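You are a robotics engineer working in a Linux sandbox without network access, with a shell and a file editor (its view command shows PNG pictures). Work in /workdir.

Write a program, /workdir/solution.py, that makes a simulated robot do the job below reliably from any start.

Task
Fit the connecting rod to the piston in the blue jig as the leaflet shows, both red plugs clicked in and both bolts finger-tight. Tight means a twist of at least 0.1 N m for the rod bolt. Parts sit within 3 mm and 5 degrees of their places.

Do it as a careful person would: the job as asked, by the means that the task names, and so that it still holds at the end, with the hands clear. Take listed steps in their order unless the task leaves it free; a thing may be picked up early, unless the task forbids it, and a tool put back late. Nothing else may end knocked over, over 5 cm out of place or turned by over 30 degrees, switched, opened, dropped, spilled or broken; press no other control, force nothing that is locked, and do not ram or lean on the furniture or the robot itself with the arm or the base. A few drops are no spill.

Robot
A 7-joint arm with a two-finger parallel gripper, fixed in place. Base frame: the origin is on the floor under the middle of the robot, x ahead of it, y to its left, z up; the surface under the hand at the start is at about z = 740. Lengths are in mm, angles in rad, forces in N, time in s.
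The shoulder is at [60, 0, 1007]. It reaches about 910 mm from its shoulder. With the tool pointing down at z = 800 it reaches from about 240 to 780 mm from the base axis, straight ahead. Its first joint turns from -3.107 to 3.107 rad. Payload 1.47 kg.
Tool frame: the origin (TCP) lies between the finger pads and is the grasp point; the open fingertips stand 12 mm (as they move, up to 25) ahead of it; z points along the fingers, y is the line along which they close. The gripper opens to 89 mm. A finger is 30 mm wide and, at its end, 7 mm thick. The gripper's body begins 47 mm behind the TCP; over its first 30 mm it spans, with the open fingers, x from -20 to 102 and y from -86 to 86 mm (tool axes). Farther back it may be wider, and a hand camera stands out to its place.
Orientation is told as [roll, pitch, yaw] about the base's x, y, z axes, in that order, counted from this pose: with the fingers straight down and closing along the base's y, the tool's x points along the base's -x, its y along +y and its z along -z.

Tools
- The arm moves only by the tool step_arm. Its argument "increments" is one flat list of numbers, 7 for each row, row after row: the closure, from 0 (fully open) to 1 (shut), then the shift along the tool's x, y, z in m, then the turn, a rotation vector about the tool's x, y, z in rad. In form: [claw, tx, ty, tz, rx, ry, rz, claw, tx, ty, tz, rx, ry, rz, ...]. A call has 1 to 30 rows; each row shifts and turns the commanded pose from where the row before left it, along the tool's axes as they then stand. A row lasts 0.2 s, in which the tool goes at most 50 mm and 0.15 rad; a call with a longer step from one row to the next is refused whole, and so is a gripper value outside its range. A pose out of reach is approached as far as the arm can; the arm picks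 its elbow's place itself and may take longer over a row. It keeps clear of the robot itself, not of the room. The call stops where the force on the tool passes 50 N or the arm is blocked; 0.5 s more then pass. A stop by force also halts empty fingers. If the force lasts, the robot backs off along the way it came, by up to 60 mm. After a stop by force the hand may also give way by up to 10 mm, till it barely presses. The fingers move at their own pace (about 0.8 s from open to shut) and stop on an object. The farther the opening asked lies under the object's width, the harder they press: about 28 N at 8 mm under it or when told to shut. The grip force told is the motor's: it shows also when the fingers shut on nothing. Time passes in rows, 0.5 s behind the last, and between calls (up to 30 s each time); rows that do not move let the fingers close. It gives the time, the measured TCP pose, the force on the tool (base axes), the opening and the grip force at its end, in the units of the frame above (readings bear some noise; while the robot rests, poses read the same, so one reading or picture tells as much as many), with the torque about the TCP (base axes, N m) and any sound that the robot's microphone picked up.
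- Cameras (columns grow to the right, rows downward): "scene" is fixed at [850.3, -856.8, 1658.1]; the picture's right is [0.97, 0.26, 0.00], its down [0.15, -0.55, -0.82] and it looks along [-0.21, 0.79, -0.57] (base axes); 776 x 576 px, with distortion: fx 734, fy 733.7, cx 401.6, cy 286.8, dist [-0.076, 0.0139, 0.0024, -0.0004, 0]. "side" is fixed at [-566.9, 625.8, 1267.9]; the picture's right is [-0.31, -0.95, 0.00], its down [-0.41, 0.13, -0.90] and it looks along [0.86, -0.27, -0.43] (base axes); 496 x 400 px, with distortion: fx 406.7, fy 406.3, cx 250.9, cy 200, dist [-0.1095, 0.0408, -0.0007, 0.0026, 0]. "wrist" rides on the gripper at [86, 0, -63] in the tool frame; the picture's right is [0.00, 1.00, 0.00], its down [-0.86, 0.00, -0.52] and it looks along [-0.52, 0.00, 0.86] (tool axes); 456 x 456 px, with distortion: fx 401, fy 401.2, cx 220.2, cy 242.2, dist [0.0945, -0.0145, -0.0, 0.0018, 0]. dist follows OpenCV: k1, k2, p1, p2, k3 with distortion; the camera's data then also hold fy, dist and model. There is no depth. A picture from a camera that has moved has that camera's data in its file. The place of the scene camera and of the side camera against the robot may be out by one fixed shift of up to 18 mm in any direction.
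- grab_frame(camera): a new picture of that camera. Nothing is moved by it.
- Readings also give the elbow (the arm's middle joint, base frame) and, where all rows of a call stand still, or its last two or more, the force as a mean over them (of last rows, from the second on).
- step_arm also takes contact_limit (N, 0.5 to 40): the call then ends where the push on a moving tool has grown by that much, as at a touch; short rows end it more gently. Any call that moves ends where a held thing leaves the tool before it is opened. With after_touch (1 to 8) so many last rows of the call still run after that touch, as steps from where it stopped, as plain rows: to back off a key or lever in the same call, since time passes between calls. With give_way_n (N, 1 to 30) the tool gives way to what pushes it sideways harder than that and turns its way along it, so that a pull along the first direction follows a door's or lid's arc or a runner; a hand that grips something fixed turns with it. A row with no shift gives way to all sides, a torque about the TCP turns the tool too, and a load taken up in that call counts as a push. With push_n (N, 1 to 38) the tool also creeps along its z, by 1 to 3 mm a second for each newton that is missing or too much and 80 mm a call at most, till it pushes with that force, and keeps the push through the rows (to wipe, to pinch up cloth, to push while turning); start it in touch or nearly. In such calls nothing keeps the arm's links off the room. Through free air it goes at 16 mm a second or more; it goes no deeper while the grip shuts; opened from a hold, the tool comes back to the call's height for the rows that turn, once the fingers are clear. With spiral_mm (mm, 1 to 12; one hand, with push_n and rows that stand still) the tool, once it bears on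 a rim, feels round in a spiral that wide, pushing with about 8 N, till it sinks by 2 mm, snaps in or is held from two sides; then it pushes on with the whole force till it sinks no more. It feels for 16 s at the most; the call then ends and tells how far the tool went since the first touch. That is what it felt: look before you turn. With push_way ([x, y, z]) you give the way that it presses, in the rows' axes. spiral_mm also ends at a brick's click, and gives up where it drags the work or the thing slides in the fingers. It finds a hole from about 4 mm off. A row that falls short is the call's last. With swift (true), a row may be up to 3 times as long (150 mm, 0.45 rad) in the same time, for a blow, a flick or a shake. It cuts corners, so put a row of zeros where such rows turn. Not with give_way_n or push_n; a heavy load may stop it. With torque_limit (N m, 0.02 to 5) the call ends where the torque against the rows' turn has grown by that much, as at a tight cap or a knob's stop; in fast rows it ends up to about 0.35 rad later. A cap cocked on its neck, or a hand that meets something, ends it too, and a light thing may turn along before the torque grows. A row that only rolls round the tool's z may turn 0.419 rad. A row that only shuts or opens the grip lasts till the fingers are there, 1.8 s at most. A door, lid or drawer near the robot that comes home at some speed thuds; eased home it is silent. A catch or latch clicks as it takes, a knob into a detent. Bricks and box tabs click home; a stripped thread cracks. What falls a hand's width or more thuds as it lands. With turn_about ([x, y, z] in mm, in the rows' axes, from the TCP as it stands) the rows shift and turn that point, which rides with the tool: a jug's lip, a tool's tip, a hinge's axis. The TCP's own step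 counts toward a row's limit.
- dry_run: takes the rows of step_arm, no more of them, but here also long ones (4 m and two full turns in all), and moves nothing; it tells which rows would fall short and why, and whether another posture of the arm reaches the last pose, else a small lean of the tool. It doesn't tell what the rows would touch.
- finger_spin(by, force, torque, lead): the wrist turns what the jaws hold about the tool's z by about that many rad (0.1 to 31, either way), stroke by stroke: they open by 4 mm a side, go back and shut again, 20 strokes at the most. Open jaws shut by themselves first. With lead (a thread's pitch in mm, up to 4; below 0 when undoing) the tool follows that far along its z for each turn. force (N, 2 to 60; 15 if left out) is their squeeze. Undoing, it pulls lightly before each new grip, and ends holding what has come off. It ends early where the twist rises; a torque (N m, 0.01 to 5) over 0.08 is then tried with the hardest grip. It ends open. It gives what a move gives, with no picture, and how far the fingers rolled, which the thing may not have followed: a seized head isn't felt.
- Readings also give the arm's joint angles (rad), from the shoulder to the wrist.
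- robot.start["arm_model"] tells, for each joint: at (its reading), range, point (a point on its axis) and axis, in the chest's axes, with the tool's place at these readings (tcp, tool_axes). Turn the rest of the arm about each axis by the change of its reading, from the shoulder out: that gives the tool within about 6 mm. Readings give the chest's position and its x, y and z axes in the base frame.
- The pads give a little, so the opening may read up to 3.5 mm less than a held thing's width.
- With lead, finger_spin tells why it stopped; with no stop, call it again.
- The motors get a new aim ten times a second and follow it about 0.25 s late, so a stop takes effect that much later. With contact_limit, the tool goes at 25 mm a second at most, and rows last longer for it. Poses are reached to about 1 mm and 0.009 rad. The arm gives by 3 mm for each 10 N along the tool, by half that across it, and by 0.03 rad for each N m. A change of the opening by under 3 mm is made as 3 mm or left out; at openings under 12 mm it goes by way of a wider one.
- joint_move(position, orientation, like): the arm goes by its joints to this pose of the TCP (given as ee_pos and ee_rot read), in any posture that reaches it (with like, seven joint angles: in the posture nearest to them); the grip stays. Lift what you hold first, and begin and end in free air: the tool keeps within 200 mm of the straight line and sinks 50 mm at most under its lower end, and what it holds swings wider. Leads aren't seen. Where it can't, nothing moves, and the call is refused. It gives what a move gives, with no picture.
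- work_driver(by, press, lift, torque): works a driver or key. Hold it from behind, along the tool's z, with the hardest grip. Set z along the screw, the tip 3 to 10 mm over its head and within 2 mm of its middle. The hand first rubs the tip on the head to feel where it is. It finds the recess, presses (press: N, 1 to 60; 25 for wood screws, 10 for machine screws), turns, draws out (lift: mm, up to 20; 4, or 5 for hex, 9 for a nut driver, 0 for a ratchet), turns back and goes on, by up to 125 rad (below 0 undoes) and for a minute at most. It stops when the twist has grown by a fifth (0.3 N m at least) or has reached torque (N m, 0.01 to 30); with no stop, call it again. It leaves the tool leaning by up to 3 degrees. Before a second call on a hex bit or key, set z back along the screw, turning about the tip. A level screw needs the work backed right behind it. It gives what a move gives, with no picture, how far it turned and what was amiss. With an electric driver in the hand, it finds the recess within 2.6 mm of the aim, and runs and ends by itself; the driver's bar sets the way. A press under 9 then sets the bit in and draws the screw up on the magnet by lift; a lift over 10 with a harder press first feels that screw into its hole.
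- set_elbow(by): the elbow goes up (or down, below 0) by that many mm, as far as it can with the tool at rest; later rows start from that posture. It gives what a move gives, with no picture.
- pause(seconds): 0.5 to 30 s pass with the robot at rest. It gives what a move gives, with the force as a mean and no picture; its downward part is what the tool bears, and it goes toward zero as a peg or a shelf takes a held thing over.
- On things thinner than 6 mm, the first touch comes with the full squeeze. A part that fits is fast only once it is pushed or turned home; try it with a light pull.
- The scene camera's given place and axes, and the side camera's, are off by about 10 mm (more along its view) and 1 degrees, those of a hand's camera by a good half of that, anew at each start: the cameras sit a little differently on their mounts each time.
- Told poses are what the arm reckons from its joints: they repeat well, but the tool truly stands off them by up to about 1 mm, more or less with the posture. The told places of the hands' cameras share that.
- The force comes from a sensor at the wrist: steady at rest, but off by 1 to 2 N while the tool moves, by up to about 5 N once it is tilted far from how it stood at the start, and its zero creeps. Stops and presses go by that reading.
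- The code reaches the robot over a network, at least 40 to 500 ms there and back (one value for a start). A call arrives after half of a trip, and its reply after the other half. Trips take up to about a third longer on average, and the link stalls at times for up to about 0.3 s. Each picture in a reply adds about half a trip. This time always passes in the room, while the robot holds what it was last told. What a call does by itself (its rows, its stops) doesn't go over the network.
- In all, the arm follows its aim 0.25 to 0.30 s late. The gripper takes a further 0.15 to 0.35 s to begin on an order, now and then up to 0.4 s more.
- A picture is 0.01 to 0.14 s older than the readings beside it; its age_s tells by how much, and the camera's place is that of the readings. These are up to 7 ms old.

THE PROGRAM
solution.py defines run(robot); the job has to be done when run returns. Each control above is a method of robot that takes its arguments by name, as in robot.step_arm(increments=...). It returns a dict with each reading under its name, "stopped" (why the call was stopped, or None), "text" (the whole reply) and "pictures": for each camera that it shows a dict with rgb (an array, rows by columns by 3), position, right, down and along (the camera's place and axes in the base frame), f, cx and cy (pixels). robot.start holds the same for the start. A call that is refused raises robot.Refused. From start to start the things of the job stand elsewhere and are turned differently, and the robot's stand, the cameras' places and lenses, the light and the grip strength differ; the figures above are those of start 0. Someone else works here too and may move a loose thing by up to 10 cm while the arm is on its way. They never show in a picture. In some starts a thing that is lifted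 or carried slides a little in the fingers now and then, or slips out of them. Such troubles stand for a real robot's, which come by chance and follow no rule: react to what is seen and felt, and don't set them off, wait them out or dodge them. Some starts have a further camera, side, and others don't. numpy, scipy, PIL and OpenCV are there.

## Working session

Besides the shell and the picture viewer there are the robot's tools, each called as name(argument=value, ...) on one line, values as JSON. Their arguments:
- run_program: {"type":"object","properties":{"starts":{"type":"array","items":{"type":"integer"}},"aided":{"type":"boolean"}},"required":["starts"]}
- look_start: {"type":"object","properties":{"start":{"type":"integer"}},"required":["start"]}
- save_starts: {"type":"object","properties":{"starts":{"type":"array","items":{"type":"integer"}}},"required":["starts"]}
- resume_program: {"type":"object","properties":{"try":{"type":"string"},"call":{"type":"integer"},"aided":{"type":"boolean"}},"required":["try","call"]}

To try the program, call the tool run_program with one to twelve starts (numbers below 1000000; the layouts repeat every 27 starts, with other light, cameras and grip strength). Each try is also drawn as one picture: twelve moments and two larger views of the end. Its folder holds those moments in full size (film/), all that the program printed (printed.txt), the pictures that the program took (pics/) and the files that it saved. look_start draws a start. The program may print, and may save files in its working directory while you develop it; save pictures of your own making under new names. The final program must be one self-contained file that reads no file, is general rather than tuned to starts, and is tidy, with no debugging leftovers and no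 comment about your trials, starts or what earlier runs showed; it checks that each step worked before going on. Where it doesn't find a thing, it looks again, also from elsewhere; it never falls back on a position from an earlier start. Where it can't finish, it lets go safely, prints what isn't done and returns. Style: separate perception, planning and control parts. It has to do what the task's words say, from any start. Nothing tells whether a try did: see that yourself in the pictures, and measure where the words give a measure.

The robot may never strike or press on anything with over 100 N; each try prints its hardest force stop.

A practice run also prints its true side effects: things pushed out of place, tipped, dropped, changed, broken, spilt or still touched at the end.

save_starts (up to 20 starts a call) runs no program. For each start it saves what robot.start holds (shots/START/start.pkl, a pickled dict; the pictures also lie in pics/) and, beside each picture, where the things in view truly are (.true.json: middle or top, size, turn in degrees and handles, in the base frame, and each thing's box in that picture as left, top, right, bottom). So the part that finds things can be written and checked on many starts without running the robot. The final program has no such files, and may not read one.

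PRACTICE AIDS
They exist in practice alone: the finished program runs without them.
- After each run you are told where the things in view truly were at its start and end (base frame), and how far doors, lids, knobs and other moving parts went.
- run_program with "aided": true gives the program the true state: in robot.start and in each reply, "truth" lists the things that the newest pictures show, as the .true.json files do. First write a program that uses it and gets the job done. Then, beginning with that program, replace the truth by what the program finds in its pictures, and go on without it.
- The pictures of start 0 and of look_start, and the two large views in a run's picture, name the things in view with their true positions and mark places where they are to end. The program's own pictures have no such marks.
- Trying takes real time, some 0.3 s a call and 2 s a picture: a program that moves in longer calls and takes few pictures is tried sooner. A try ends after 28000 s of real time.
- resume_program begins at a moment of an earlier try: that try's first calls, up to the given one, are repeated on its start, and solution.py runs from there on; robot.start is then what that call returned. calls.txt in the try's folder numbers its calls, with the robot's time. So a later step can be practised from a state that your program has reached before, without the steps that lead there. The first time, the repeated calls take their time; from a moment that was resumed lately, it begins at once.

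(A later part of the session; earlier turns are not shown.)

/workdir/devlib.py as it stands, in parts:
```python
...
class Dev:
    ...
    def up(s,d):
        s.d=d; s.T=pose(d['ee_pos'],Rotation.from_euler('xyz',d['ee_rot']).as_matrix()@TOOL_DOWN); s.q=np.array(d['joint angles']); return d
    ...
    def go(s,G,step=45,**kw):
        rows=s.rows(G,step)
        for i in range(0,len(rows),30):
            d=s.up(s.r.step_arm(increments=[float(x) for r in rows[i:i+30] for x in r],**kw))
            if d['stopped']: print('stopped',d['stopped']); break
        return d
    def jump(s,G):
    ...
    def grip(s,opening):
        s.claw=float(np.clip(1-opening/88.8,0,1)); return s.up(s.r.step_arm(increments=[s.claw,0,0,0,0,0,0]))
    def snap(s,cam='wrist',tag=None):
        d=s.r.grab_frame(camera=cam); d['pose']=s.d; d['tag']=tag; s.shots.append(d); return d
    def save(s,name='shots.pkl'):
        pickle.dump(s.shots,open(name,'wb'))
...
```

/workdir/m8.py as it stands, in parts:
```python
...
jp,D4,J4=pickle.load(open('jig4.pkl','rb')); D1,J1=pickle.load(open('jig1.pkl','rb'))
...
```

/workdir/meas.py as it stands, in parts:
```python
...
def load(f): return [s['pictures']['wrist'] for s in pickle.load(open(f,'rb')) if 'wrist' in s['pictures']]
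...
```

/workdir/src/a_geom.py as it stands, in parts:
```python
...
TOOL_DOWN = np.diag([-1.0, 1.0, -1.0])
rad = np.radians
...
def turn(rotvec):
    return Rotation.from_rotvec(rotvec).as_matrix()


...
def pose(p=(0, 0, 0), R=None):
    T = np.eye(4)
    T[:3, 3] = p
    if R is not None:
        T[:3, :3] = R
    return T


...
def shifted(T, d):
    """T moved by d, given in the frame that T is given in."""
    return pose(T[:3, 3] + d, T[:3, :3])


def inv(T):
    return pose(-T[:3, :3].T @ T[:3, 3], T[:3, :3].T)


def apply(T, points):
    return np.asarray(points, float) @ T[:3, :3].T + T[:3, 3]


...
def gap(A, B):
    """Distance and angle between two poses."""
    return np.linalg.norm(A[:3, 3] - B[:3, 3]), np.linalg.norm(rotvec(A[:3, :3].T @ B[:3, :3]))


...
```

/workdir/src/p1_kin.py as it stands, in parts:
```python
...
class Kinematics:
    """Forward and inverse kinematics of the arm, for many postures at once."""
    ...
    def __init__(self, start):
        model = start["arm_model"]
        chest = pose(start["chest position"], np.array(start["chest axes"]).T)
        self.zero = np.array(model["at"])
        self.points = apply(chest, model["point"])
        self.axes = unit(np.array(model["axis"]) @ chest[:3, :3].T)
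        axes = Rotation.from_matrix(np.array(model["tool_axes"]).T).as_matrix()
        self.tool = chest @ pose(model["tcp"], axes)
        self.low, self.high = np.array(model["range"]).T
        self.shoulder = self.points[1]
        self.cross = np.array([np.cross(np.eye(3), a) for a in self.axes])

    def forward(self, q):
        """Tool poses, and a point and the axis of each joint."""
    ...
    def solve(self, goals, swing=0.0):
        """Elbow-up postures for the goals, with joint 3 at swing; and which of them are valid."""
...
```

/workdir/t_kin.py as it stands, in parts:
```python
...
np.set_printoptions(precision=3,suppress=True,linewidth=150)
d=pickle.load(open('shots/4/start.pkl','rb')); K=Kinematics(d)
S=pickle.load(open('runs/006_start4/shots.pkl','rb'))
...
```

```bash
cd /workdir && cat m4.py m8.py m10.py fitdims.py mont.py; python3 -c "
import json;d=json.load(open('shots/4/pics/000_scene.true.json'));print(json.dumps(d)[:5000])"
```

```text
exec(open('fitdims.py').read())
D=np.load('D4.npy'); V=views_of('runs/007_start4/shots.pkl',D); V6=views_of('runs/006_start4/shots.pkl',D)
J=pose([486,-40,740],turn(-Z*np.pi/2))@pose([-.9,-1.4,0])
def head(p):
    S=[block((p['bx'],-p['w']),(-p['ye'],p['ye']),(p['bz0'],p['bz1']))]
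    for s in (0,np.pi):
        S+=[apply(spin(Z,s),x) for x in [block((-p['w'],p['w']),(p['yi'],p['ye']),(p['lz0'],p['lz'])),
          prism([(p['yw'],p['lz']),(p['ye'],p['lz']),(p['ye'],p['top']),(p['yc'],p['top']),(p['yw'],p['zc'])],-p['w'],p['w'])]]
        for q in (1,-1):
            sw=prism([(p['xw'],p['lz']),(p['w'],p['lz']),(p['w'],p['top']),(p['xc'],p['top']),(p['xw'],p['zc'])],*sorted((q*p['sy0'],q*p['sy1'])))
            S.append(apply(spin(Z,s+q*np.pi/2),sw))
    return S
def make(p):
    S=[block((-p['px'],p['px']),(-p['py'],p['py']),(0,p['pz'])),block((p['qx0'],p['qx1']),(p['qy0'],p['qy1']),(p['pz'],p['qz'])),
       tube(p['ri'],p['ro'],p['pz'],p['rz'],32),tube(p['Pi'],p['Po'],p['pz'],p['Pz'],32)]+head(p)
    M=[hole_mark((a*58,b*73,p['sz']),p['sr']) for a in (1,-1) for b in (1,-1)]
    M+=[hole_mark((0,0,p['hx']),p['hr'],pose([0,0,p['hz']])@spin(Y,s*np.pi/2)) for s in (1,-1)]
    return Mesh(S,M,3)
par=dict(px=65,py=80,pz=12,qx0=-25,qx1=17,qy0=53,qy1=79,qz=170,ri=44,ro=49,rz=24,Pi=39,Po=43,Pz=88,bx=-25,w=17.3,ye=52,bz0=146,bz1=162,yi=30,lz0=160,lz=170.5,yw=46,top=181,yc=49,zc=177,xw=12.5,xc=15.5,sy0=32,sy1=46,sz=12.5,sr=4,hx=43,hr=13.5,hz=58)
if __name__=='__main__':
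    sets=[[J,V[:21]+V6[:9]]]
    par,D=fitdims(make,par,[k for k in par if k not in('Pz','hx')],sets,D,perview=.3,posesig=(1,1,1,.003,.003,.01))
    pickle.dump((par,D,sets[0][0]),open('jig4.pkl','wb'))
    b=Body(make(par),sets[0][0])
    mont([overlay(v,[b]) for v in (V[5],V[15],V[18],V[10],V6[2],V6[7])],'v/a.png',3)
exec(open('m4.py').read().split("if __name__")[0])
jp,D4,J4=pickle.load(open('jig4.pkl','rb')); D1,J1=pickle.load(open('jig1.pkl','rb'))
V1=views_of('runs/008_start1/shots.pkl',D1); V7=views_of('runs/007_start4/shots.pkl',D4); V6=views_of('runs/006_start4/shots.pkl',D4)
T1=lambda t:[v for v in V1 if v.tag==t]
def P(p,yaw,R=np.eye(4)): return pose(np.array(p)+[0,0,.7],turn(Z*rad(yaw)))@R
ims=[]
def go(name,make,par,sets,fixed=(),show=2,**k):
    print(name)
    fitdims(make,par,[],sets,reaches=(8,5,3),posesig=(2,2,1,.05,.05,.05))
    par,_=fitdims(make,par,[k for k in par if k not in fixed],sets,perview=.25,posesig=(1,1,1,.02,.02,.02),sig=1,**k)
    for T,vs in sets[:show]: ims.append(overlay(vs[-1],[Body(make(par),T)],size=400,pad=5))
    return par
plug=lambda p: Mesh([lathe([(0,p['k0']),(p['kr']-.8,p['k0']),(p['kr'],p['k0']+.8),(p['kr'],p['f0']),(p['fr'],p['f0']),(p['fr'],0),(p['sr'],0),(p['sr'],p['s1']-.8),(p['sr']-.8,p['s1']),(p['tr'],p['s1']),(p['tr'],p['t1']-2.5),(p['tc'],p['t1']),(0,p['t1'])],32)],spacing=1.5)
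go('plug',plug,dict(k0=-20,kr=7.5,f0=-2.3,fr=16,sr=13.2,s1=7,tr=6.8,t1=26,tc=5.3),[[P([520,-362,767],84,Z_TO_X@pose([0,0,-3])),T1('plugR')],[P([600,108,767],79+180,Z_TO_X@pose([0,0,-3])),T1('plugL')]])
def cap(p):
    a=math.asin(p['h']/p['ro'])
    return Mesh([prism([(p['ri'],0),(p['l'],0),(p['l'],p['h'])]+arc(p['ro'],a,np.pi-a,10)+[(-p['l'],p['h']),(-p['l'],0)]+arc(p['ri'],np.pi,0,16)[:-1],-p['w'],p['w'])],[hole_mark((0,s*p['hy'],p['h']),p['hr']) for s in(1,-1)])
go('cap',cap,dict(ri=26.5,l=45.5,h=22,ro=33.5,w=12,hy=36.3,hr=3.8),[[P([507,-143,740],-137),T1('cap')]])
pin=lambda p: Mesh([lathe([(p['ri'],-p['l']),(p['r']-p['c'],-p['l']),(p['r'],p['c']-p['l']),(p['r'],p['l']-p['c']),(p['r']-p['c'],p['l']),(p['ri'],p['l']),(p['ri'],-p['l'])],32)])
go('pin',pin,dict(ri=7.3,r=13.5,l=32,c=1),[[P([584,182,761.5],-88,Z_TO_X),T1('pin')[1:]],[P([462,97,761.5],112,Z_TO_X),V6[24:27]]])
go('sleeve',pin,dict(ri=3.8,r=5.7,l=8,c=.6),[[P([516,146,756],0),T1('sleeve')],[P([548,58,748],0),V6[24:28]]],reaches=(3,2,2))
def bolt(p):
    hexa=apply(spin(Z,p['a']/10),lathe([(0,p['f']),(p['hr'],p['f']),(p['hr'],p['top']),(0,p['top'])],6))
    return Mesh([lathe([(0,p['tip']),(p['r']-.8,p['tip']),(p['r'],p['tip']+.8),(p['r'],0),(p['fr'],0),(p['fr'],p['f']),(0,p['f'])],20),hexa],spacing=1.5)
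B=spin(Y,rad(83))@pose([0,0,13])
for yaw in (48,228):
  go('bolt',bolt,dict(tip=-37.5,r=3.3,fr=8.5,f=1.5,hr=7.5,top=11.5,a=0),[[P([671,121,755],yaw,B),T1('bolts')]])
core=lambda p: Mesh([lathe([(0,-p['w']),(p['fr'],-p['w']),(p['fr'],-p['i']),(p['r'],-p['i']),(p['r'],p['i']),(p['fr'],p['i']),(p['fr'],p['w']),(0,p['w'])],32)])
go('core',core,dict(w=16,fr=28,i=13,r=24.3),[[P([604,-482,768],36,Z_TO_X),T1('core')],[P([551,-480,768],63,Z_TO_X),V6[16:18]+V6[13:15]]])
shell=lambda p: Mesh([prism(arc(p['ro'],0,np.pi,16)+arc(p['ri'],np.pi,0,16),-p['w'],p['w'])])
go('shell',shell,dict(ro=26.4,ri=24.5,w=12),[[P([452,-404,740],-68),V6[13:17]],[P([347,-165,766.4],-69,spin(X,np.pi)),V6[20:22]+[V6[9],V6[11]]],[P([678,-453,740],-98),T1('arch')]])
def rod(p):
    a=math.asin(p['h']/p['ro'])
    big=prism([(p['ri'],0),(p['l'],0),(p['l'],p['h'])]+arc(p['ro'],a,np.pi-a,10)+[(-p['l'],p['h']),(-p['l'],0)]+arc(p['ri'],np.pi,0,16)[:-1],-p['w'],p['w'])
    shank=prism([(-p['s1'],p['sz']),(p['s1'],p['sz']),(p['s0'],-42),(p['s2'],-30),(-p['s2'],-30),(-p['s0'],-42)],-p['sw'],p['sw'])
    return Mesh([apply(spin(X,np.pi),big),shank,apply(pose([0,0,-p['cc']])@Z_TO_X,tube(p['bi'],p['bo'],-p['bw'],p['bw'],32))],[hole_mark((0,s*p['hy'],0),p['hr']) for s in(1,-1)])
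def stand(p):
    q=dict(jp); 
    S=[block((-p['px'],p['px']),(p['py0'],p['py1']),(0,p['pz'])),block((p['qx0'],p['qx1']),(p['qy0'],p['qy1']),(p['pz'],p['qz']))]+[x+[0,0,p['dz']] for x in head(q)]
    return Mesh(S,spacing=3)
sets=[[P([460,-187,740],-99),V7[21:26]+V6[9:12]],[P([687,-236,740],-75),T1('stand')]]
sp=go('stand',stand,dict(px=45,py0=-60,py1=80,pz=10,qx0=-25.5,qx1=17.5,qy0=52.3,qy1=67.5,qz=141,dz=-28.5),sets)
sm=stand(sp)
go('rod',rod,dict(ri=26.5,l=45.5,h=26,ro=33.5,w=12,hy=36.3,hr=6,s1=9,sz=-120,s0=12,s2=16,sw=8,cc=136,bi=14,bo=18,bw=12),[[s[0]@pose([0,0,168]),s[1]] for s in sets],fixed=('sz','h'),others=lambda v:[Body(sm,s[0]) for s in sets if v in s[1]])
mont(ims,'v/a.png',5)
exec(open('m8.py').read().split("plug=lambda")[0])
import meas,json,os
def O(v,F,*a,**k):
    c=dict(rgb=np.clip(255*(v.rgb/255.)**.6,0,255).astype(np.uint8),f=v.focal[0],fy=v.focal[1],cx=v.centre[0],cy=v.centre[1],dist=v.dist); return meas.ortho(c,inv(F)@v.T,*a,**k)
def cradle(p,F):
    return [apply(F,x) for s in(1,-1) for x in (block((p['a0'],p['a1']),(s*p['ay0'],s*p['ay1']),(8,p['ah'])),block((p['b0'],p['b1']),(s*p['by0'],s*p['by1']),(8,p['bh'])))]+[apply(F,block((p['c0'],p['c1']),(-p['cy'],p['cy']),(8,p['ch'])))]
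cp=dict(a0=0,a1=5,ay0=13,ay1=17,ah=22,b0=15,b1=21,by0=7,by1=11,bh=24,c0=-20,c1=-14,cy=3,ch=19)
def wide(p):
    return Mesh([block((-85,85),(-120,120),(0,8)),block((-p['bx'],p['bx']),(p['y0'],p['y1']),(8,38))]+[lathe([(0,8),(p['pr'],8),(p['pr'],p['ph']),(0,p['ph'])],12)+[s*p['px'],p['py'],0] for s in(1,-1)]+
      [block((x-p['w'],x+p['w']),(y-p['d'],y+p['d']),(8,p['h'])) for x in(p['x0'],p['x1']) for y in (p['u0'],p['u1'])]+cradle(p,pose([0,p['cy0'],0])),[hole_mark((s*p['hx'],100,38),p['hr']) for s in(1,-1)],spacing=2)
def narrow(p):
    return Mesh([block((-45,45),(-120,120),(0,8))]+[block((-p[w],p[w]),(p[y]-p['d'],p[y]+p['d']),(8,p[h])) for w,y,h in (('w0','y0','h0'),('w0','y1','h0'),('w1','y2','h1'),('w1','y3','h1'))]+cradle(p,pose([0,p['cy0'],0],turn(Z*np.pi))),spacing=2)
go('wide',wide,dict(bx=70,y0=86,y1=114,pr=3.5,ph=15,px=35,py=40,w=3,d=2,h=20,x0=-10,x1=30,u0=-69,u1=-101,cy0=-20,hx=36,hr=4.5,**cp),[[P([466,176,740],-94),V6[24:30]],[P([620,110,740],-94),T1('plugL')+T1('sleeve')+T1('bolts')+T1('pin')[1:]]],reaches=(6,4,3,2))
go('narrow',narrow,dict(w0=16,w1=10,y0=97,y1=53,y2=4,y3=-44,d=2,h0=16,h1=16,cy0=-90,**cp),[[P([500,-309,740],-92),V6[12:17]+V6[18:20]+V7[23:25]],[P([610,-371,740],-96),T1('plugR')]],reaches=(6,4,3,2))
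F=T1('fingers')
o=[O(F[5],F[5].tool,[0,F[5].opening/2,0],X,Z,(-25,25),(-20,30),8,5),O(F[4],F[4].tool,[0,F[4].opening/2,0],X,Z,(-25,25),(-20,30),8,5),O(F[0],F[0].tool,[15,0,0],Y,Z,(-25,25),(-20,30),8,5),O(F[2],F[2].tool,[15,0,0],Y,Z,(-10,40),(-20,30),8,5)]
mont(ims+o,'v/a.png',4,480)
print([v.opening for v in F])
# room edges drawn over scene pictures
out=[]
for i in (4,22,3,5):
    d=pickle.load(open(f'shots/{i}/start.pkl','rb')); v=View(d['pictures']['scene']); t=[x for x in json.load(open(f'shots/{i}/pics/000_scene.true.json'))['things'] if x['name']=='bare piston'][0]
    J=pose([*t['centre'][:2],740],turn(Z*rad(t['yaw']))); im=v.rgb[...,::-1].copy(); print(i,apply(inv(J),v.position).round())
    for (y,z,col) in ((158,0,(0,255,0)),(-172,0,(0,255,0)),(160,400,(0,0,255)),(160,500,(0,255,255)),(160,600,(255,0,0)),(120,500,(255,0,255))):
        for p in v.project(apply(J,[(x,y,z) for x in range(-900,800,25)])): cv2.circle(im,tuple(int(q) for q in p),1,col,-1)
    for x in (-900,-800,-700,600,700): cv2.putText(im,str(x),tuple(int(q) for q in v.project(apply(J,[x,0,0]))),0,.35,(0,0,255))
    out.append(im)
mont(out,'v/b.png',2)
# offline: refine model dimensions, body pose and camera mount from pictures
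exec(''.join(open('src/%s.py'%n).read() for n in ('a_geom','b_mesh','d1_view')))
import pickle,time
from mont import mont
np.set_printoptions(precision=2,suppress=True,linewidth=170)
def views_of(f,D=np.eye(4)):
    V=[]
    for s in pickle.load(open(f,'rb')):
        if 'wrist' in s['pictures']:
            d=s['pose']; v=View(s['pictures']['wrist'],pose(d['ee_pos'],Rotation.from_euler('xyz',d['ee_rot']).as_matrix()@TOOL_DOWN),d['opening']); v.T=v.told@D; v.tag=s.get('tag'); V.append(v)
    return V
def nearest_pts(m,m2,idx):
    if len(m.points)==len(m2.points): return m2.points[idx]-m.points[idx]
    return None
def fitdims(make,par,free,sets,D=None,others=lambda v:[],posesig=(5,5,5,.05,.05,.05),reaches=(5,3,2,2),perview=0,sig=3.):
    """sets: list of [T, views]"""
    par=dict(par); p0=dict(par)
    for reach in reaches:
        m=make(par); dm=[]
        for k in free:
            for e in (2e-3,-2e-3):
                m2=make({**par,k:par[k]+e})
                if len(m2.points)==len(m.points) and np.abs(m2.points-m.points).max()<.05: dm.append((m2.points-m.points)/e); break
            else: dm.append(0*m.points); print('stuck',k)
        dm=np.array(dm).reshape(len(free),len(m.points),3)
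        nv=sum(len(s[1]) for s in sets); n=len(free)+6*len(sets)+6+(3*nv if perview else 0)
        Js=[];O=[];S=[];W=[]; iv=0
        for si,(T,views) in enumerate(sets):
            for v in views:
                o=Outline(v,Body(m,T),others(v)); of,st=o.search(reach); Jm=np.zeros((len(of),n))
                Jm[:,:len(free)]=np.einsum('knj,nj->nk',dm[:,o.index]@T[:3,:3].T,o.pull)
                c=len(free)+6*si; Jm[:,c:c+6]=o.jacobian(T[:3,3]); c=len(free)+6*len(sets)
                if D is not None: Jm[:,c:c+6]=-(o.jacobian(v.position).reshape(-1,2,3)@v.T[:3,:3]).reshape(-1,6)
                if perview: Jm[:,c+6+3*iv:c+9+3*iv]=o.pull
                iv+=1; Js.append(Jm);O.append(of);S.append(st);W.append(o.weights)
        sg=np.r_[[sig]*len(free),list(posesig)*len(sets),[10]*3,[.03]*3,[perview]*(3*nv if perview else 0)]
        Jm,O,S,W=map(np.concatenate,(Js,O,S,W))
        step,H=settle(Jm,O,S,W,np.diag(1/sg**2),0,reach)
        for i,k in enumerate(free): par[k]+=step[i]
        for si,s in enumerate(sets):
            c=len(free)+6*si; s[0]=pose(s[0][:3,3]+step[c:c+3],turn(step[c+3:c+6])@s[0][:3,:3])
        c=len(free)+6*len(sets)
        if D is not None:
            D=D@twist(step[c:c+6])
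            for s in sets:
                for v in s[1]: v.T=v.told@D
        miss=np.abs(O-(Jm@step)[:,None]); sc=(W*(S*(miss<.8)).max(1)).sum()/W.sum()
    sd=np.sqrt(np.diag(np.linalg.inv(H+np.diag(1/sg**2))))
    print('score %.3f'%sc,' '.join('%s=%.2f(%.2f)'%(k,par[k],sd[i]) for i,k in enumerate(free)))
    for s in sets: print('  pose',s[0][:3,3],np.degrees(Rotation.from_matrix(s[0][:3,:3]).as_euler('xyz')))
    if perview: print('  perview rms',np.sqrt(np.mean(step[c+6:].reshape(-1,3)**2,0)))
    if D is not None: print('  D',D[:3,3],np.degrees(rotvec(D[:3,:3])))
    return par,D
def overlay(v,bodies,others=(),size=640,box=None,pad=12,draw=True):
    os_=[Outline(v,b,[*others,*[x for x in bodies if x is not b]]) for b in bodies]
    uv=np.concatenate([o.uv for o in os_]) if box is None else v.project(box)
    if not len(uv): return np.zeros((size,size,3),np.uint8)
    c=(uv.min(0)+uv.max(0))/2; r=(uv.max(0)-uv.min(0)).max()/2+pad; s=size/(2*r)
    M=np.array([[-s,0,size/2+s*c[0]],[0,-s,size/2+s*c[1]]])
    im=cv2.warpAffine(v.rgb[...,::-1].copy(),M,(size,size),flags=cv2.INTER_CUBIC); im=np.clip(255*(im/255.)**0.75,0,255).astype(np.uint8)
    if draw:
      for o in os_:
        for p in o.uv@M[:,:2].T+M[:,2]: cv2.circle(im,(int(p[0]*8),int(p[1]*8)),8,(0,255,0),-1,cv2.LINE_AA,3)
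    return im
import sys,cv2,numpy as np
def mont(files,out,cols,w=None,labels=None):
    ims=[cv2.imread(f) if isinstance(f,str) else f for f in files]
    w=w or max(i.shape[1] for i in ims)
    ims=[cv2.resize(i,(w,int(i.shape[0]*w/i.shape[1])),interpolation=cv2.INTER_AREA if w<i.shape[1] else cv2.INTER_CUBIC) for i in ims]
    h=max(i.shape[0] for i in ims)
    rows=(len(ims)+cols-1)//cols
    M=np.zeros((rows*h,cols*w,3),np.uint8)
    for k,i in enumerate(ims):
        if labels: cv2.putText(i,str(labels[k]),(4,18),0,0.6,(0,255,255),2)
        M[k//cols*h:k//cols*h+i.shape[0],k%cols*w:k%cols*w+w]=i
    cv2.imwrite(out,M)
if __name__=='__main__':
    mont(sys.argv[4:],sys.argv[1],int(sys.argv[2]),int(sys.argv[3]),[f.split('/')[-1][:-4] for f in sys.argv[4:]])
{"time_s": 0.0, "things": [{"name": "connecting rod", "centre": [461.0, -188.0, 831.0], "size": [24.0, 91.0, 154.0], "yaw": -99.0, "tilt": 0, "foot_top_z": [754.0, 908.0], "box": [347, 185, 385, 233]}, {"name": "rod bearing cap", "centre": [390.0, -494.0, 757.0], "size": [24.0, 91.0, 34.0], "yaw": -19.0, "tilt": 0, "foot_top_z": [740.0, 774.0], "box": [379, 161, 394, 180]}, {"name": "bare piston", "centre": [486.0, -40.0, 790.0], "size": [86.0, 86.0, 76.0], "yaw": -90.0, "tilt": 0, "foot_top_z": [752.0, 828.0], "box": [343, 240, 380, 282]}, {"name": "gudgeon pin", "centre": [463.0, 96.0, 761.0], "size": [64.0, 27.0, 27.0], "yaw": 112.0, "tilt": 0, "foot_top_z": [748.0, 775.0], "box": [364, 297, 386, 324]}, {"name": "bearing shell", "centre": [348.0, -166.0, 753.0], "size": [24.0, 53.0, 26.0], "yaw": -69.0, "tilt": 0, "foot_top_z": [740.0, 766.0], "box": [401, 228, 422, 244]}, {"name": "bearing shell", "centre": [453.0, -405.0, 753.0], "size": [24.0, 53.0, 26.0], "yaw": -68.0, "tilt": 180, "foot_top_z": [740.0, 766.0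], "box": [358, 180, 377, 192]}, {"name": "yellow transit core", "centre": [552.0, -481.0, 768.0], "size": [32.0, 56.0, 56.0], "yaw": 63.0, "tilt": 0, "foot_top_z": [740.0, 796.0], "box": [322, 158, 344, 180]}, {"name": "dowel sleeve", "centre": [549.0, 57.0, 748.0], "size": [12.0, 11.0, 16.0], "yaw": -148.0, "tilt": 0, "foot_top_z": [740.0, 756.0], "box": [336, 301, 341, 309]}, {"name": "dowel sleeve", "centre": [528.0, 104.0, 756.0], "size": [12.0, 11.0, 16.0], "yaw": 123.0, "tilt": 0, "foot_top_z": [748.0, 764.0]}, {"name": "red pin plug", "centre": [447.0, 174.0, 767.0], "size": [32.0, 32.0, 46.0], "yaw": 79.0, "tilt": 90, "foot_top_z": [751.0, 783.0], "box": [377, 324, 392, 343]}, {"name": "red pin plug", "centre": [411.0, -304.0, 767.0], "size": [32.0, 32.0, 46.0], "yaw": 81.0, "tilt": 90, "foot_top_z": [751.0, 783.0]}, {"name": "rod bolt", "centre": [609.0, 244.0, 747.0], "size": [17.0, 17.0, 49.0], "yaw": 50.0, "tilt": 83, "foot_top_z": [734.0, 759.0], "box": [307, 359, 318, 379]}, {"name": "rod bolt", "centre": [358.0, 25.0, 747.0], "size": [17.0, 17.0, 49.0], "yaw": -61.0, "tilt": 83, "foot_top_z": [734.0, 759.0], "box": [406, 286, 426, 293]}, {"name": "orange rod stand", "centre": [471.0, -189.0, 816.0], "size": [90.0, 140.0, 153.0], "yaw": -99.0, "tilt": 0, "foot_top_z": [740.0, 893.0], "box": [338, 188, 392, 250]}, {"name": "narrow parts board", "centre": [501.0, -310.0, 753.0], "size": [90.0, 240.0, 26.0], "yaw": -92.0, "tilt": 0, "foot_top_z": [740.0, 766.0], "box": [310, 198, 395, 223]}, {"name": "wide parts board", "centre": [467.0, 175.0, 759.0], "size": [170.0, 240.0, 38.0], "yaw": -94.0, "tilt": 0, "foot_top_z": [740.0, 778.0], "box": [321, 310, 430, 373]}]}
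```

View /workdir/start0/pics/000_scene.png

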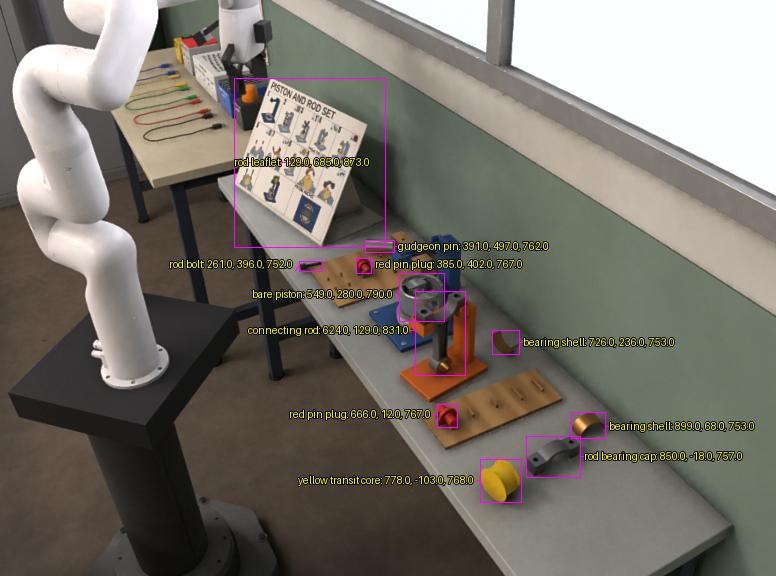

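```bash
cd /workdir && cat > t0.py <<'E'
exec(open('m8.py').read().split("plug=lambda")[0])
print(J4, D4)
import json
for i in range(27):
    try: th=json.load(open(f'shots/{i}/pics/000_scene.true.json'))['things']
    except Exception as e: continue
    d={t['name']:t for t in th}
    if 'bare piston' not in d: continue
    p=d['bare piston']; J=pose([*p['centre'][:2],740],turn(Z*rad(p['yaw'])))
    r=d.get('connecting rod')
    print(i,'base',apply(inv(J),[0,0,740])[:2].round(),'jig r',round(np.hypot(*p['centre'][:2])), 'rod',r and (apply(inv(J),r['centre'])[:2].round(),round(np.hypot(*r['centre'][:2])),r['yaw']-p['yaw']))
E
python3 t0.py; python3 m8.py 2>&1 | grep -E "pose|^[a-z]+$" | head -40
```

```text
[[  0.     1.     0.   484.76]
 [ -1.     0.    -0.   -39.05]
 [ -0.    -0.     1.   741.01]
 [  0.     0.     0.     1.  ]] [[ 1.   -0.01  0.01 -1.06]
 [ 0.01  1.   -0.01  0.29]
 [-0.01  0.01  1.   18.74]
 [ 0.    0.    0.    1.  ]]
0 base [-190. -586.] jig r 616 rod (array([160., -54.]), 637, 8.0)
1 base [ -90. -636.] jig r 642 rod (array([146.,  51.]), 726, 15.0)
3 base [ 210. -486.] jig r 529 rod (array([161., -37.]), 451, 7.0)
4 base [ -40. -486.] jig r 488 rod (array([148., -25.]), 498, -9.0)
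5 base [ 160. -636.] jig r 656 rod (array([155.,   8.]), 644, 3.0)
6 base [ -90. -636.] jig r 642 rod (array([163., -37.]), 650, -2.0)
8 base [  10. -636.] jig r 636 rod (array([153.,  20.]), 671, 15.0)
9 base [ 160. -636.] jig r 656 rod (array([145.,   1.]), 637, -8.0)
11 base [-190. -486.] jig r 522 rod (array([152., -47.]), 556, 1.0)
13 base [  10. -585.] jig r 586 rod (array([151.,  30.]), 631, 5.0)
14 base [ -90. -586.] jig r 593 rod (array([161., -66.]), 577, -3.0)
15 base [ -90. -486.] jig r 494 rod (array([139., -56.]), 487, -19.0)
18 base [ 210. -586.] jig r 623 rod (array([135.,  57.]), 648, 6.0)
19 base [-290. -486.] jig r 566 rod (array([136.,  24.]), 665, 9.0)
20 base [ 160. -536.] jig r 559 rod (array([155., -12.]), 524, -9.0)
22 base [ -90. -486.] jig r 494 rod (array([142., -56.]), 488, -2.0)
23 base [  10. -585.] jig r 586 rod (array([152., -25.]), 578, 13.0)
24 base [-290. -486.] jig r 566 rod (array([143.,  -7.]), 646, 7.0)
25 base [ 160. -536.] jig r 559 rod (array([137.,  -3.]), 534, 2.0)
26 base [ 160. -536.] jig r 559 rod (array([158.,  -8.]), 528, -2.0)
plug
  pose [ 520.48 -364.87  767.74] [-94.54  85.39  -3.  ]
  pose [600.3  112.21 768.06] [93.6  88.43 -0.53]
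  pose [ 520.41 -364.66  767.58] [-90.67  84.7    0.71]
  pose [600.3  111.99 767.75] [ 67.96  89.36 -26.37]
cap
  pose [ 507.41 -142.85  741.91] [   0.19   -0.   -137.37]
  pose [ 507.46 -142.77  741.03] [   0.23    0.15 -137.35]
pin
  pose [583.36 182.46 761.72] [84.53 88.95 -3.56]
  pose [462.25  96.01 761.76] [  93.07   86.65 -155.03]
  pose [583.27 182.42 762.14] [ -84.25   87.57 -172.37]
  pose [462.15  96.2  761.98] [  89.39   84.86 -158.62]
sleeve
  pose [515.29 146.48 756.91] [ 0.94 -0.27 -2.76]
  pose [547.42  57.2  748.96] [-0.18  0.11  2.03]
  pose [515.3  146.35 755.64] [ 0.01  0.09 -3.05]
  pose [547.18  57.42 749.2 ] [-2.5  -1.93  2.08]
bolt
  pose [681.15 128.68 757.08] [ 3.21 79.89 54.96]
  pose [681.46 129.08 757.44] [ 3.16 79.3  55.32]
bolt
  pose [664.04 110.5  757.17] [   3.9    79.87 -128.01]
  pose [663.8  110.84 757.38] [   5.06   79.5  -127.58]
core
  pose [ 604.26 -482.7   768.59] [ 72.69  89.42 108.44]
  pose [ 553.38 -481.36  762.6 ] [-90.3   84.66 -27.21]
  pose [ 605.03 -483.44  767.71] [-166.1    89.2  -130.86]
  pose [ 552.44 -480.53  764.25] [-93.22  84.88 -30.55]
shell
  pose [ 451.21 -404.76  740.52] [ -4.2    0.84 -68.18]
  pose [ 347.39 -165.7   766.52] [179.68   0.06 -69.  ]
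  pose [ 679.26 -453.51  739.87] [  0.51   0.06 -97.68]
  pose [ 451.72 -404.9   740.03] [ -0.6    0.01 -68.18]
  pose [ 347.38 -165.7   766.51] [-179.98    0.18  -69.02]
  pose [ 678.72 -452.68  740.75] [  0.26  -0.26 -97.85]
stand
  pose [ 460.13 -187.11  741.2 ] [  0.04  -0.04 -98.96]
  pose [ 687.39 -236.05  741.3 ] [  0.07  -0.26 -74.61]
  pose [ 459.68 -186.86  742.57] [ -0.17   0.04 -99.  ]
```

```bash
cd /workdir && cat >> devlib.py <<'E'

LOG=open('log.txt','w')
np.set_printoptions(precision=2,suppress=True,linewidth=170)
def L(*a): print(*a,file=LOG,flush=True)
J=pose([484.76,-39.05,740.8],turn(-Z*np.pi/2))
def rep(s,tag,full=False):
    d=s.d; L(tag,'p',apply(inv(J),s.T[:3,3]),'F',np.array(d['contact_force'])@J[:3,:3],'M',np.array(d['moment'])@J[:3,:3],'op',d['opening'],d['grip_force'],'t',round(d['clock'],1),d['stopped'],{k:v for k,v in d.items() if k not in('stopped','text','clock','ee_pos','ee_rot','contact_force','moment','opening','grip_force','joint angles','elbow','pictures','truth') and not k.startswith('chest') and not k.startswith('joints allow')})
    if full: L('   ',d['text'])
def down(F,p,az=90,tilt=0,lean=0):
    """tool over p (frame F); camera on the side az (deg, in F); tilt: tool's back leans to the camera side"""
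    return F@pose(p,turn(Z*rad(az+180))@turn(-Y*rad(tilt))@turn(X*rad(lean))@TOOL_DOWN)
def still(s,n=3,**kw): return s.up(s.r.step_arm(increments=[s.claw,0,0,0,0,0,0]*n,**kw))
E
cat > e5.py <<'E'
def run(robot):
    s=Dev(robot)
    s.jump(down(J,[0,-130,300])); 
    for op in (0,12,24,40,60,88):
        s.grip(op); s.go(down(J,[0,-130,35])); rep(s,'over')
        s.go(down(J,[0,-130,5]),step=1.5,contact_limit=3); rep(s,'touch %d'%op,op==0); still(s); rep(s,'  still')
        s.go(shifted(s.T,Z*12))
    s.go(down(J,[0,-130,280])); s.grip(40)
    S=pose([459.9,-187,740.8],turn(Z*rad(-99)))
    s.jump(down(S,[0,0,260])); s.snap(tag='a')
    s.go(down(S,[0,0,185])); s.go(down(S,[0,0,159]),step=3,contact_limit=8); rep(s,'at rod'); s.snap(tag='a')
    s.grip(0); rep(s,'gripped',True); s.snap(tag='a')
    s.go(shifted(s.T,Z*25),step=5); still(s); rep(s,'lifted'); s.snap(tag='a')
    s.go(down(S,[0,0,350]),step=20); still(s); rep(s,'out'); s.snap(tag='rod')
    s.go(down(J,[0,0,350]),step=20); rep(s,'over'); s.snap(tag='rod'); s.snap('scene')
    s.go(down(J,[0,0,250]),step=15,contact_limit=8); rep(s,'low'); s.snap(tag='rod')
    s.go(down(J,[0,0,182]),step=3,contact_limit=8); rep(s,'in'); s.snap(tag='rod'); s.snap('scene')
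    s.grip(40); rep(s,'open'); s.go(shifted(s.T,Z*60)); s.snap(tag='rod')
    s.save()
E
cat > mk.sh <<'E'
cat src/a_geom.py src/p1_kin.py devlib.py $1 > solution.py
E
sh mk.sh e5.py
```

```text
(no output)
```

run_program(starts=[4])

```text
start 4: the program ran to its end; ended at 264 s after 85 calls; force stops 0; side effects: none; picture: runs/009_start4/film.png
truly, at the start (base frame, mm): connecting rod middle [461.0, -188.0, 831.0], turned -99.0 degrees; rod bearing cap middle [390.0, -494.0, 757.0], turned -19.0 degrees; bare piston middle [486.0, -40.0, 790.0], turned -90.0 degrees; gudgeon pin middle [463.0, 96.0, 761.0], turned 112.0 degrees; bearing shell middle [348.0, -166.0, 753.0], turned -69.0 degrees; bearing shell middle [453.0, -405.0, 753.0], turned -68.0 degrees; yellow transit core middle [552.0, -481.0, 768.0], turned 63.0 degrees; dowel sleeve middle [549.0, 57.0, 748.0], turned -148.0 degrees; dowel sleeve middle [528.0, 104.0, 756.0], turned 123.0 degrees; red pin plug middle [447.0, 174.0, 767.0], turned 79.0 degrees; red pin plug middle [411.0, -304.0, 767.0], turned 81.0 degrees; rod bolt middle [609.0, 244.0, 747.0], turned 50.0 degrees; rod bolt middle [358.0, 25.0, 747.0], turned -61.0 degrees; orange rod stand middle [471.0, -189.0, 816.0], turned -99.0 degrees; narrow parts board middle [501.0, -310.0, 753.0], turned -92.0 degrees; wide parts board middle [467.0, 175.0, 759.0], turned -94.0 degrees
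truly, at the end (base frame, mm): connecting rod middle [486.0, -39.0, 859.0], turned -90.0 degrees; rod bearing cap middle [390.0, -494.0, 757.0], turned -19.0 degrees; bare piston middle [486.0, -40.0, 790.0], turned -90.0 degrees; gudgeon pin middle [463.0, 96.0, 761.0], turned 112.0 degrees; bearing shell middle [348.0, -166.0, 753.0], turned -69.0 degrees; bearing shell middle [453.0, -405.0, 753.0], turned -68.0 degrees; yellow transit core middle [552.0, -481.0, 768.0], turned 63.0 degrees; dowel sleeve middle [549.0, 57.0, 748.0], turned -148.0 degrees; dowel sleeve middle [528.0, 104.0, 756.0], turned 123.0 degrees; red pin plug middle [447.0, 174.0, 767.0], turned 79.0 degrees; red pin plug middle [411.0, -304.0, 767.0], turned 81.0 degrees; rod bolt middle [609.0, 244.0, 747.0], turned 50.0 degrees; rod bolt middle [358.0, 25.0, 747.0], turned -61.0 degrees; orange rod stand middle [471.0, -189.0, 816.0], turned -99.0 degrees; wide parts board middle [467.0, 175.0, 759.0], turned -94.0 degrees; narrow parts board middle [501.0, -310.0, 753.0], turned -92.0 degrees
refused it found no way there; nothing moved
jump [0.59 0.01] [ 0.  0. -0. -0.  0.  0. -0.] 4.7 None
stopped stopped in row 23: the force on the tool changed by as much as was asked; the commanded pose now lies on the row's line, as far along as the tool got
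```

```bash
cd /workdir && cat runs/009_start4/log.txt; ls runs/009_start4 runs/009_start4/pics; cat runs/009_start4/calls.txt | cut -c1-150 | head -20
```

```text
over p [ 33.05 -96.36 216.6 ] F [ 0.1 -0.   0.7] M [0.   0.02 0.  ] op 0.0 22.9 t 5.2 None {'out of reach, approached as far as the arm can': 'row 11 (row 11: joint 2, 7 at its end (1 is at the shoulder); short by 16.0 mm and 0.14 rad)'}
touch 0 p [  72.45 -180.36  199.1 ] F [ 0.2 -0.3 -0.2] M [ 0.03  0.04 -0.02] op 0.0 22.7 t 32.4 None {}
    clock: 32.4
ee_pos: [304.4, -111.5, 939.9]
ee_rot: [-0.126, 0.171, -1.869]
contact_force: [-0.3, -0.2, -0.2]
moment: [0.04, -0.03, -0.02]
opening: 0.0
grip_force: 22.7
joint angles: [-2.567, -2.011, 0.749, 2.389, 1.054, 2.615, 3.061]
elbow: [315.9, 123.0, 917.1]
joints allow a turn about the tool's z of: [0.0, -6.283]
chest position: [-0.2, -0.1, 1007.2]
chest axes: [[1.0, 0.0, 0.0], [0.0, 1.0, 0.0], [0.0, 0.0, 1.0]]
  still p [  72.25 -179.96  198.7 ] F [ 0.4 -0.  -0.2] M [ 0.    0.07 -0.01] op 0.0 22.9 t 33.9 None {'mean force': [-0.16, -0.23, -0.26]}
over p [  70.65 -178.76  206.9 ] F [-0.1  0.  -0.2] M [-0.01  0.   -0.01] op 11.9 0.0 t 37.5 None {'out of reach, approached as far as the arm can': 'row 1 (row 1: joint 2, 7 at its end (1 is at the shoulder); short by 17.0 mm and 0.105 rad)'}
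touch 12 p [  61.25 -211.56  206.4 ] F [ 0.1 -0.1 -0.3] M [ 0.    0.04 -0.01] op 11.9 0.0 t 54.0 None {}
  still p [  61.25 -211.46  206.3 ] F [ 0.4 -0.2 -0.1] M [ 0.03  0.08 -0.02] op 11.9 0.1 t 55.5 None {'mean force': [-0.11, -0.25, -0.26]}
over p [  59.75 -210.06  214.8 ] F [ 0.4 -0.1  0.2] M [ 0.    0.06 -0.01] op 24.0 0.1 t 58.9 None {'out of reach, approached as far as the arm can': 'row 1 (row 1: joint 2, 7 at its end (1 is at the shoulder); short by 23.0 mm and 0.122 rad)'}
touch 24 p [  59.65 -210.06  214.8 ] F [ 0.4  0.1 -0.1] M [-0.02  0.07  0.  ] op 24.0 0.1 t 94.4 None {}
  still p [  59.65 -210.06  214.8 ] F [0.5 0.1 0. ] M [-0.02  0.08 -0.01] op 24.0 0.2 t 95.7 None {'mean force': [0.04, -0.33, -0.13]}
over p [  58.85 -208.96  224.9 ] F [ 0.3  0.4 -0.2] M [-0.07  0.07  0.01] op 40.0 0.3 t 99.0 None {'out of reach, approached as far as the arm can': 'row 1 (row 1: joint 2, 7 at its end (1 is at the shoulder); short by 25.0 mm and 0.122 rad)'}
touch 40 p [  58.85 -208.96  224.9 ] F [ 0.2  0.3 -0.4] M [-0.06  0.05  0.01] op 40.0 0.1 t 135.8 None {}
  still p [  58.85 -208.96  224.9 ] F [-0.1  0.2 -0.2] M [-0.03  0.01  0.  ] op 40.0 0.1 t 137.2 None {'mean force': [0.3, -0.11, -0.19]}
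over p [  58.75 -208.96  235.6 ] F [ 0.6  0.4 -0.6] M [-0.06  0.12  0.  ] op 59.9 0.0 t 140.5 None {'out of reach, approached as far as the arm can': "row 1 (row 1: the arm would meet the robot's body; short by 27.0 mm and 0.122 rad)"}
touch 60 p [  58.75 -207.86  234.5 ] F [ 0.3  0.3 -0.7] M [-0.06  0.08  0.01] op 59.9 0.0 t 178.7 None {}
  still p [  58.75 -207.86  234.5 ] F [ 0.3  0.4 -0.5] M [-0.06  0.08  0.01] op 59.9 0.0 t 180.1 None {'mean force': [0.27, -0.28, -0.8]}
over p [  58.25 -207.86  245.7 ] F [ 0.3  0.4 -0.5] M [-0.07  0.09  0.01] op 88.0 0.1 t 183.6 None {'out of reach, approached as far as the arm can': "row 1 (row 1: the arm would meet the robot's body; short by 28.0 mm and 0.122 rad)"}
touch 88 p [  58.35 -207.86  245.  ] F [ 0.   0.2 -0.6] M [-0.03  0.05  0.  ] op 88.0 0.1 t 223.1 None {}
  still p [  58.35 -207.86  245.  ] F [ 0.3  0.4 -0.8] M [-0.06  0.1   0.01] op 88.0 0.0 t 224.4 None {'mean force': [0.24, -0.17, -0.82]}
at rod p [148.65 -24.66 159.4 ] F [-0.3  0.8  0. ] M [-0.11 -0.04  0.  ] op 40.0 0.1 t 237.0 None {}
gripped p [148.65 -24.66 159.7 ] F [-0.3  0.8  0.1] M [ 0.12 -0.05  0.02] op 24.0 28.0 t 238.8 None {'mean force': [0.45, 0.26, 0.33]}
    clock: 238.8
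ee_pos: [460.1, -187.7, 900.5]
ee_rot: [-0.002, 0.0, 2.985]
contact_force: [0.8, 0.3, 0.1]
mean force: [0.45, 0.26, 0.33]
moment: [-0.05, -0.12, 0.02]
opening: 24.0
grip_force: 28.0
joint angles: [-0.431, -0.009, -0.009, 2.253, 0.002, 0.897, -0.284]
elbow: [104.9, -21.0, 1300.0]
joints allow a turn about the tool's z of: [3.316, -2.618]
chest position: [-0.2, -0.1, 1007.2]
chest axes: [[1.0, 0.0, 0.0], [0.0, 1.0, 0.0], [0.0, 0.0, 1.0]]
lifted p [148.55 -25.16 184.5 ] F [-0.1  0.  -3.8] M [ 0.01 -0.    0.  ] op 24.0 27.6 t 242.2 None {'mean force': [0.05, 0.06, -4.04]}
out p [147.65 -24.86 349.9 ] F [-0.1  0.5 -4.3] M [-0.07  0.   -0.01] op 24.0 28.2 t 246.5 None {'mean force': [0.32, 0.04, -4.47]}
over p [  0.05   0.54 350.1 ] F [ 0.   0.6 -4.2] M [-0.08  0.    0.  ] op 24.0 28.2 t 249.2 None {}
low p [  0.25  -0.86 249.2 ] F [ 0.1  0.9 -3.9] M [-0.14  0.03  0.  ] op 24.0 27.8 t 254.6 None {}
in p [  0.65   0.64 187.7 ] F [ 0.1  0.2 -2.2] M [-0.04 -0.01 -0.01] op 24.0 27.9 t 260.6 stopped in row 23: the force on the tool changed by as much as was asked; the commanded pose now lies on the row's line, as far along as the tool got {'stopped in row 23': "the force on the tool changed by as much as was asked; the commanded pose now lies on the row's line, as far along as the tool got"}
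open p [  0.75  -0.26 187.7 ] F [0.1 0.7 0.5] M [-0.1   0.02  0.  ] op 40.0 0.0 t 262.5 None {'mean force': [0.72, -0.21, -0.62]}
runs/009_start4:
calls.txt
film
film.png
log.txt
pics
printed.txt
shots.pkl
solution.py

runs/009_start4/pics:
000_scene.json
000_scene.png
000_side.json
000_side.png
000_wrist.json
000_wrist.png
090_wrist.json
090_wrist.png
093_wrist.json
093_wrist.png
095_wrist.json
095_wrist.png
098_wrist.json
098_wrist.png
102_wrist.json
102_wrist.png
104_wrist.json
104_wrist.png
105_scene.json
105_scene.png
107_wrist.json
107_wrist.png
109_wrist.json
109_wrist.png
110_scene.json
110_scene.png
113_wrist.json
113_wrist.png
1 2.1 s step_arm
2 5.2 s step_arm
3 6.4 s step_arm
4 13.1 s step_arm
5 19.9 s step_arm
6 26.6 s step_arm
7 32.4 s step_arm
8 33.9 s step_arm
9 34.9 s step_arm
10 36.5 s step_arm
11 37.5 s step_arm
12 38.6 s step_arm
13 39.7 s step_arm
14 40.9 s step_arm
15 47.6 s step_arm
16 54.0 s step_arm
17 55.5 s step_arm
18 56.6 s step_arm
19 57.9 s step_arm
20 58.9 s step_arm
```

View /workdir/runs/009_start4/film.png

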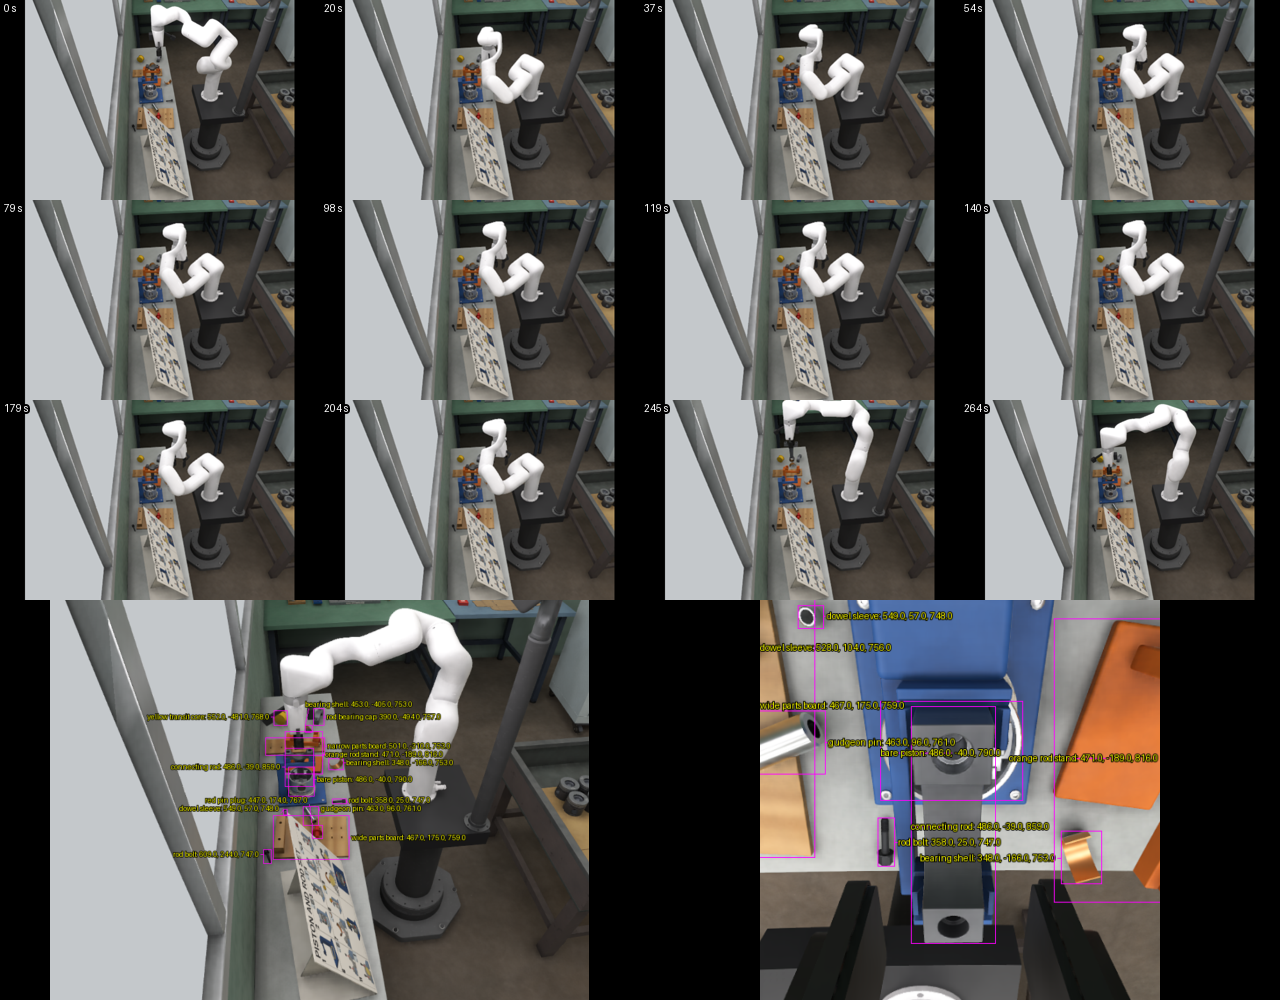

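```bash
cd /workdir && python3 - <<'E'
import pickle
d=pickle.load(open('shots/4/start.pkl','rb'))
open('devlib.py','a').write("START4="+repr({k:d[k] for k in('arm_model','chest position','chest axes')})+"\n")
E
cat >> devlib.py <<'E'
class Dev(Dev):
    def __init__(s,robot,claw=0.):
        s.r=robot; s.K=Kinematics(robot.start if 'arm_model' in robot.start else START4); s.claw=claw; s.shots=[]
        s.up(robot.start if 'ee_pos' in robot.start else robot.pause(seconds=.5))
    def jump(s,G):
        q,ok=s.K.solve(G)
        if not ok[0]: raise Exception('no ik %s'%q[0].round(2))
        q0=s.q; n=math.ceil(np.abs(q[0]-q0).max()/1.2)
        for i in range(1,n+1):
            qi=q0+(q[0]-q0)*i/n; T=G if i==n else s.K.forward(qi)[0][0]
            d=s.up(s.r.joint_move(position=T[:3,3].tolist(),orientation=Rotation.from_matrix(T[:3,:3]@TOOL_DOWN).as_euler('xyz').tolist(),like=qi.tolist()))
        return d
    def fine(s,G,n=4):
        for i in range(n):
            e=gap(s.T,G); 
            if e[0]<.2 and e[1]<.003: break
            s.go(G)
        L('   fine',i,np.round(gap(s.T,G),3))
E
cat > e6.py <<'E'
def run(robot):
    s=Dev(robot)
    s.jump(down(J,[0,-130,300])); 
    for op in (0,12,24,40,60,88):
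        s.grip(op); s.go(down(J,[0,-130,35]))
        s.go(down(J,[0,-130,5]),step=1.,contact_limit=3); rep(s,'touch %d'%op); still(s); rep(s,'  still')
        s.go(shifted(s.T,Z*12))
    s.go(down(J,[0,-130,280])); s.grip(40)
    S=pose([459.9,-187,740.8],turn(Z*rad(-99)))
    s.jump(down(S,[0,0,260]))
    s.go(down(S,[0,0,185])); s.fine(down(S,[0,0,185])); s.go(down(S,[0,0,159]),step=3,contact_limit=8); rep(s,'at rod')
    s.grip(0); s.go(shifted(s.T,Z*25),step=5)
    s.go(down(S,[0,0,350]),step=20); s.go(down(J,[0,0,350]),step=20)
    s.go(down(J,[0,0,250]),step=15,contact_limit=8); s.fine(down(J,[0,0,250]))
    s.go(down(J,[0,0,182]),step=3,contact_limit=8); rep(s,'in')
    s.grip(40); s.go(shifted(s.T,Z*80))
    P=pose([462.2,96.1,762],turn(Z*rad(112+180)))
    G=down(P,[-30,0,14.5],az=180,tilt=20)
    s.jump(shifted(G,Z*230)); s.grip(42); s.go(shifted(G,Z*40)); s.snap(tag='pin'); s.go(G,step=3,contact_limit=6); rep(s,'at pin'); s.snap(tag='pin')
    s.grip(0); rep(s,'gripped'); H=inv(s.T)@P; s.go(shifted(s.T,Z*40),step=10); still(s); rep(s,'lift'); s.snap(tag='pin')
    at=lambda x: J@pose([x,0,60.3])@inv(H)
    s.go(at(-85),step=10); s.fine(at(-80)); s.snap(tag='pin')
    s.go(at(-33),step=1.5,contact_limit=10); rep(s,'pin in'); still(s); rep(s,'still'); L(apply(inv(J),(s.T@H)[:3,3])); s.snap(tag='pin')
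    s.save()
E
sh mk.sh e6.py
```

```text
(no output)
```

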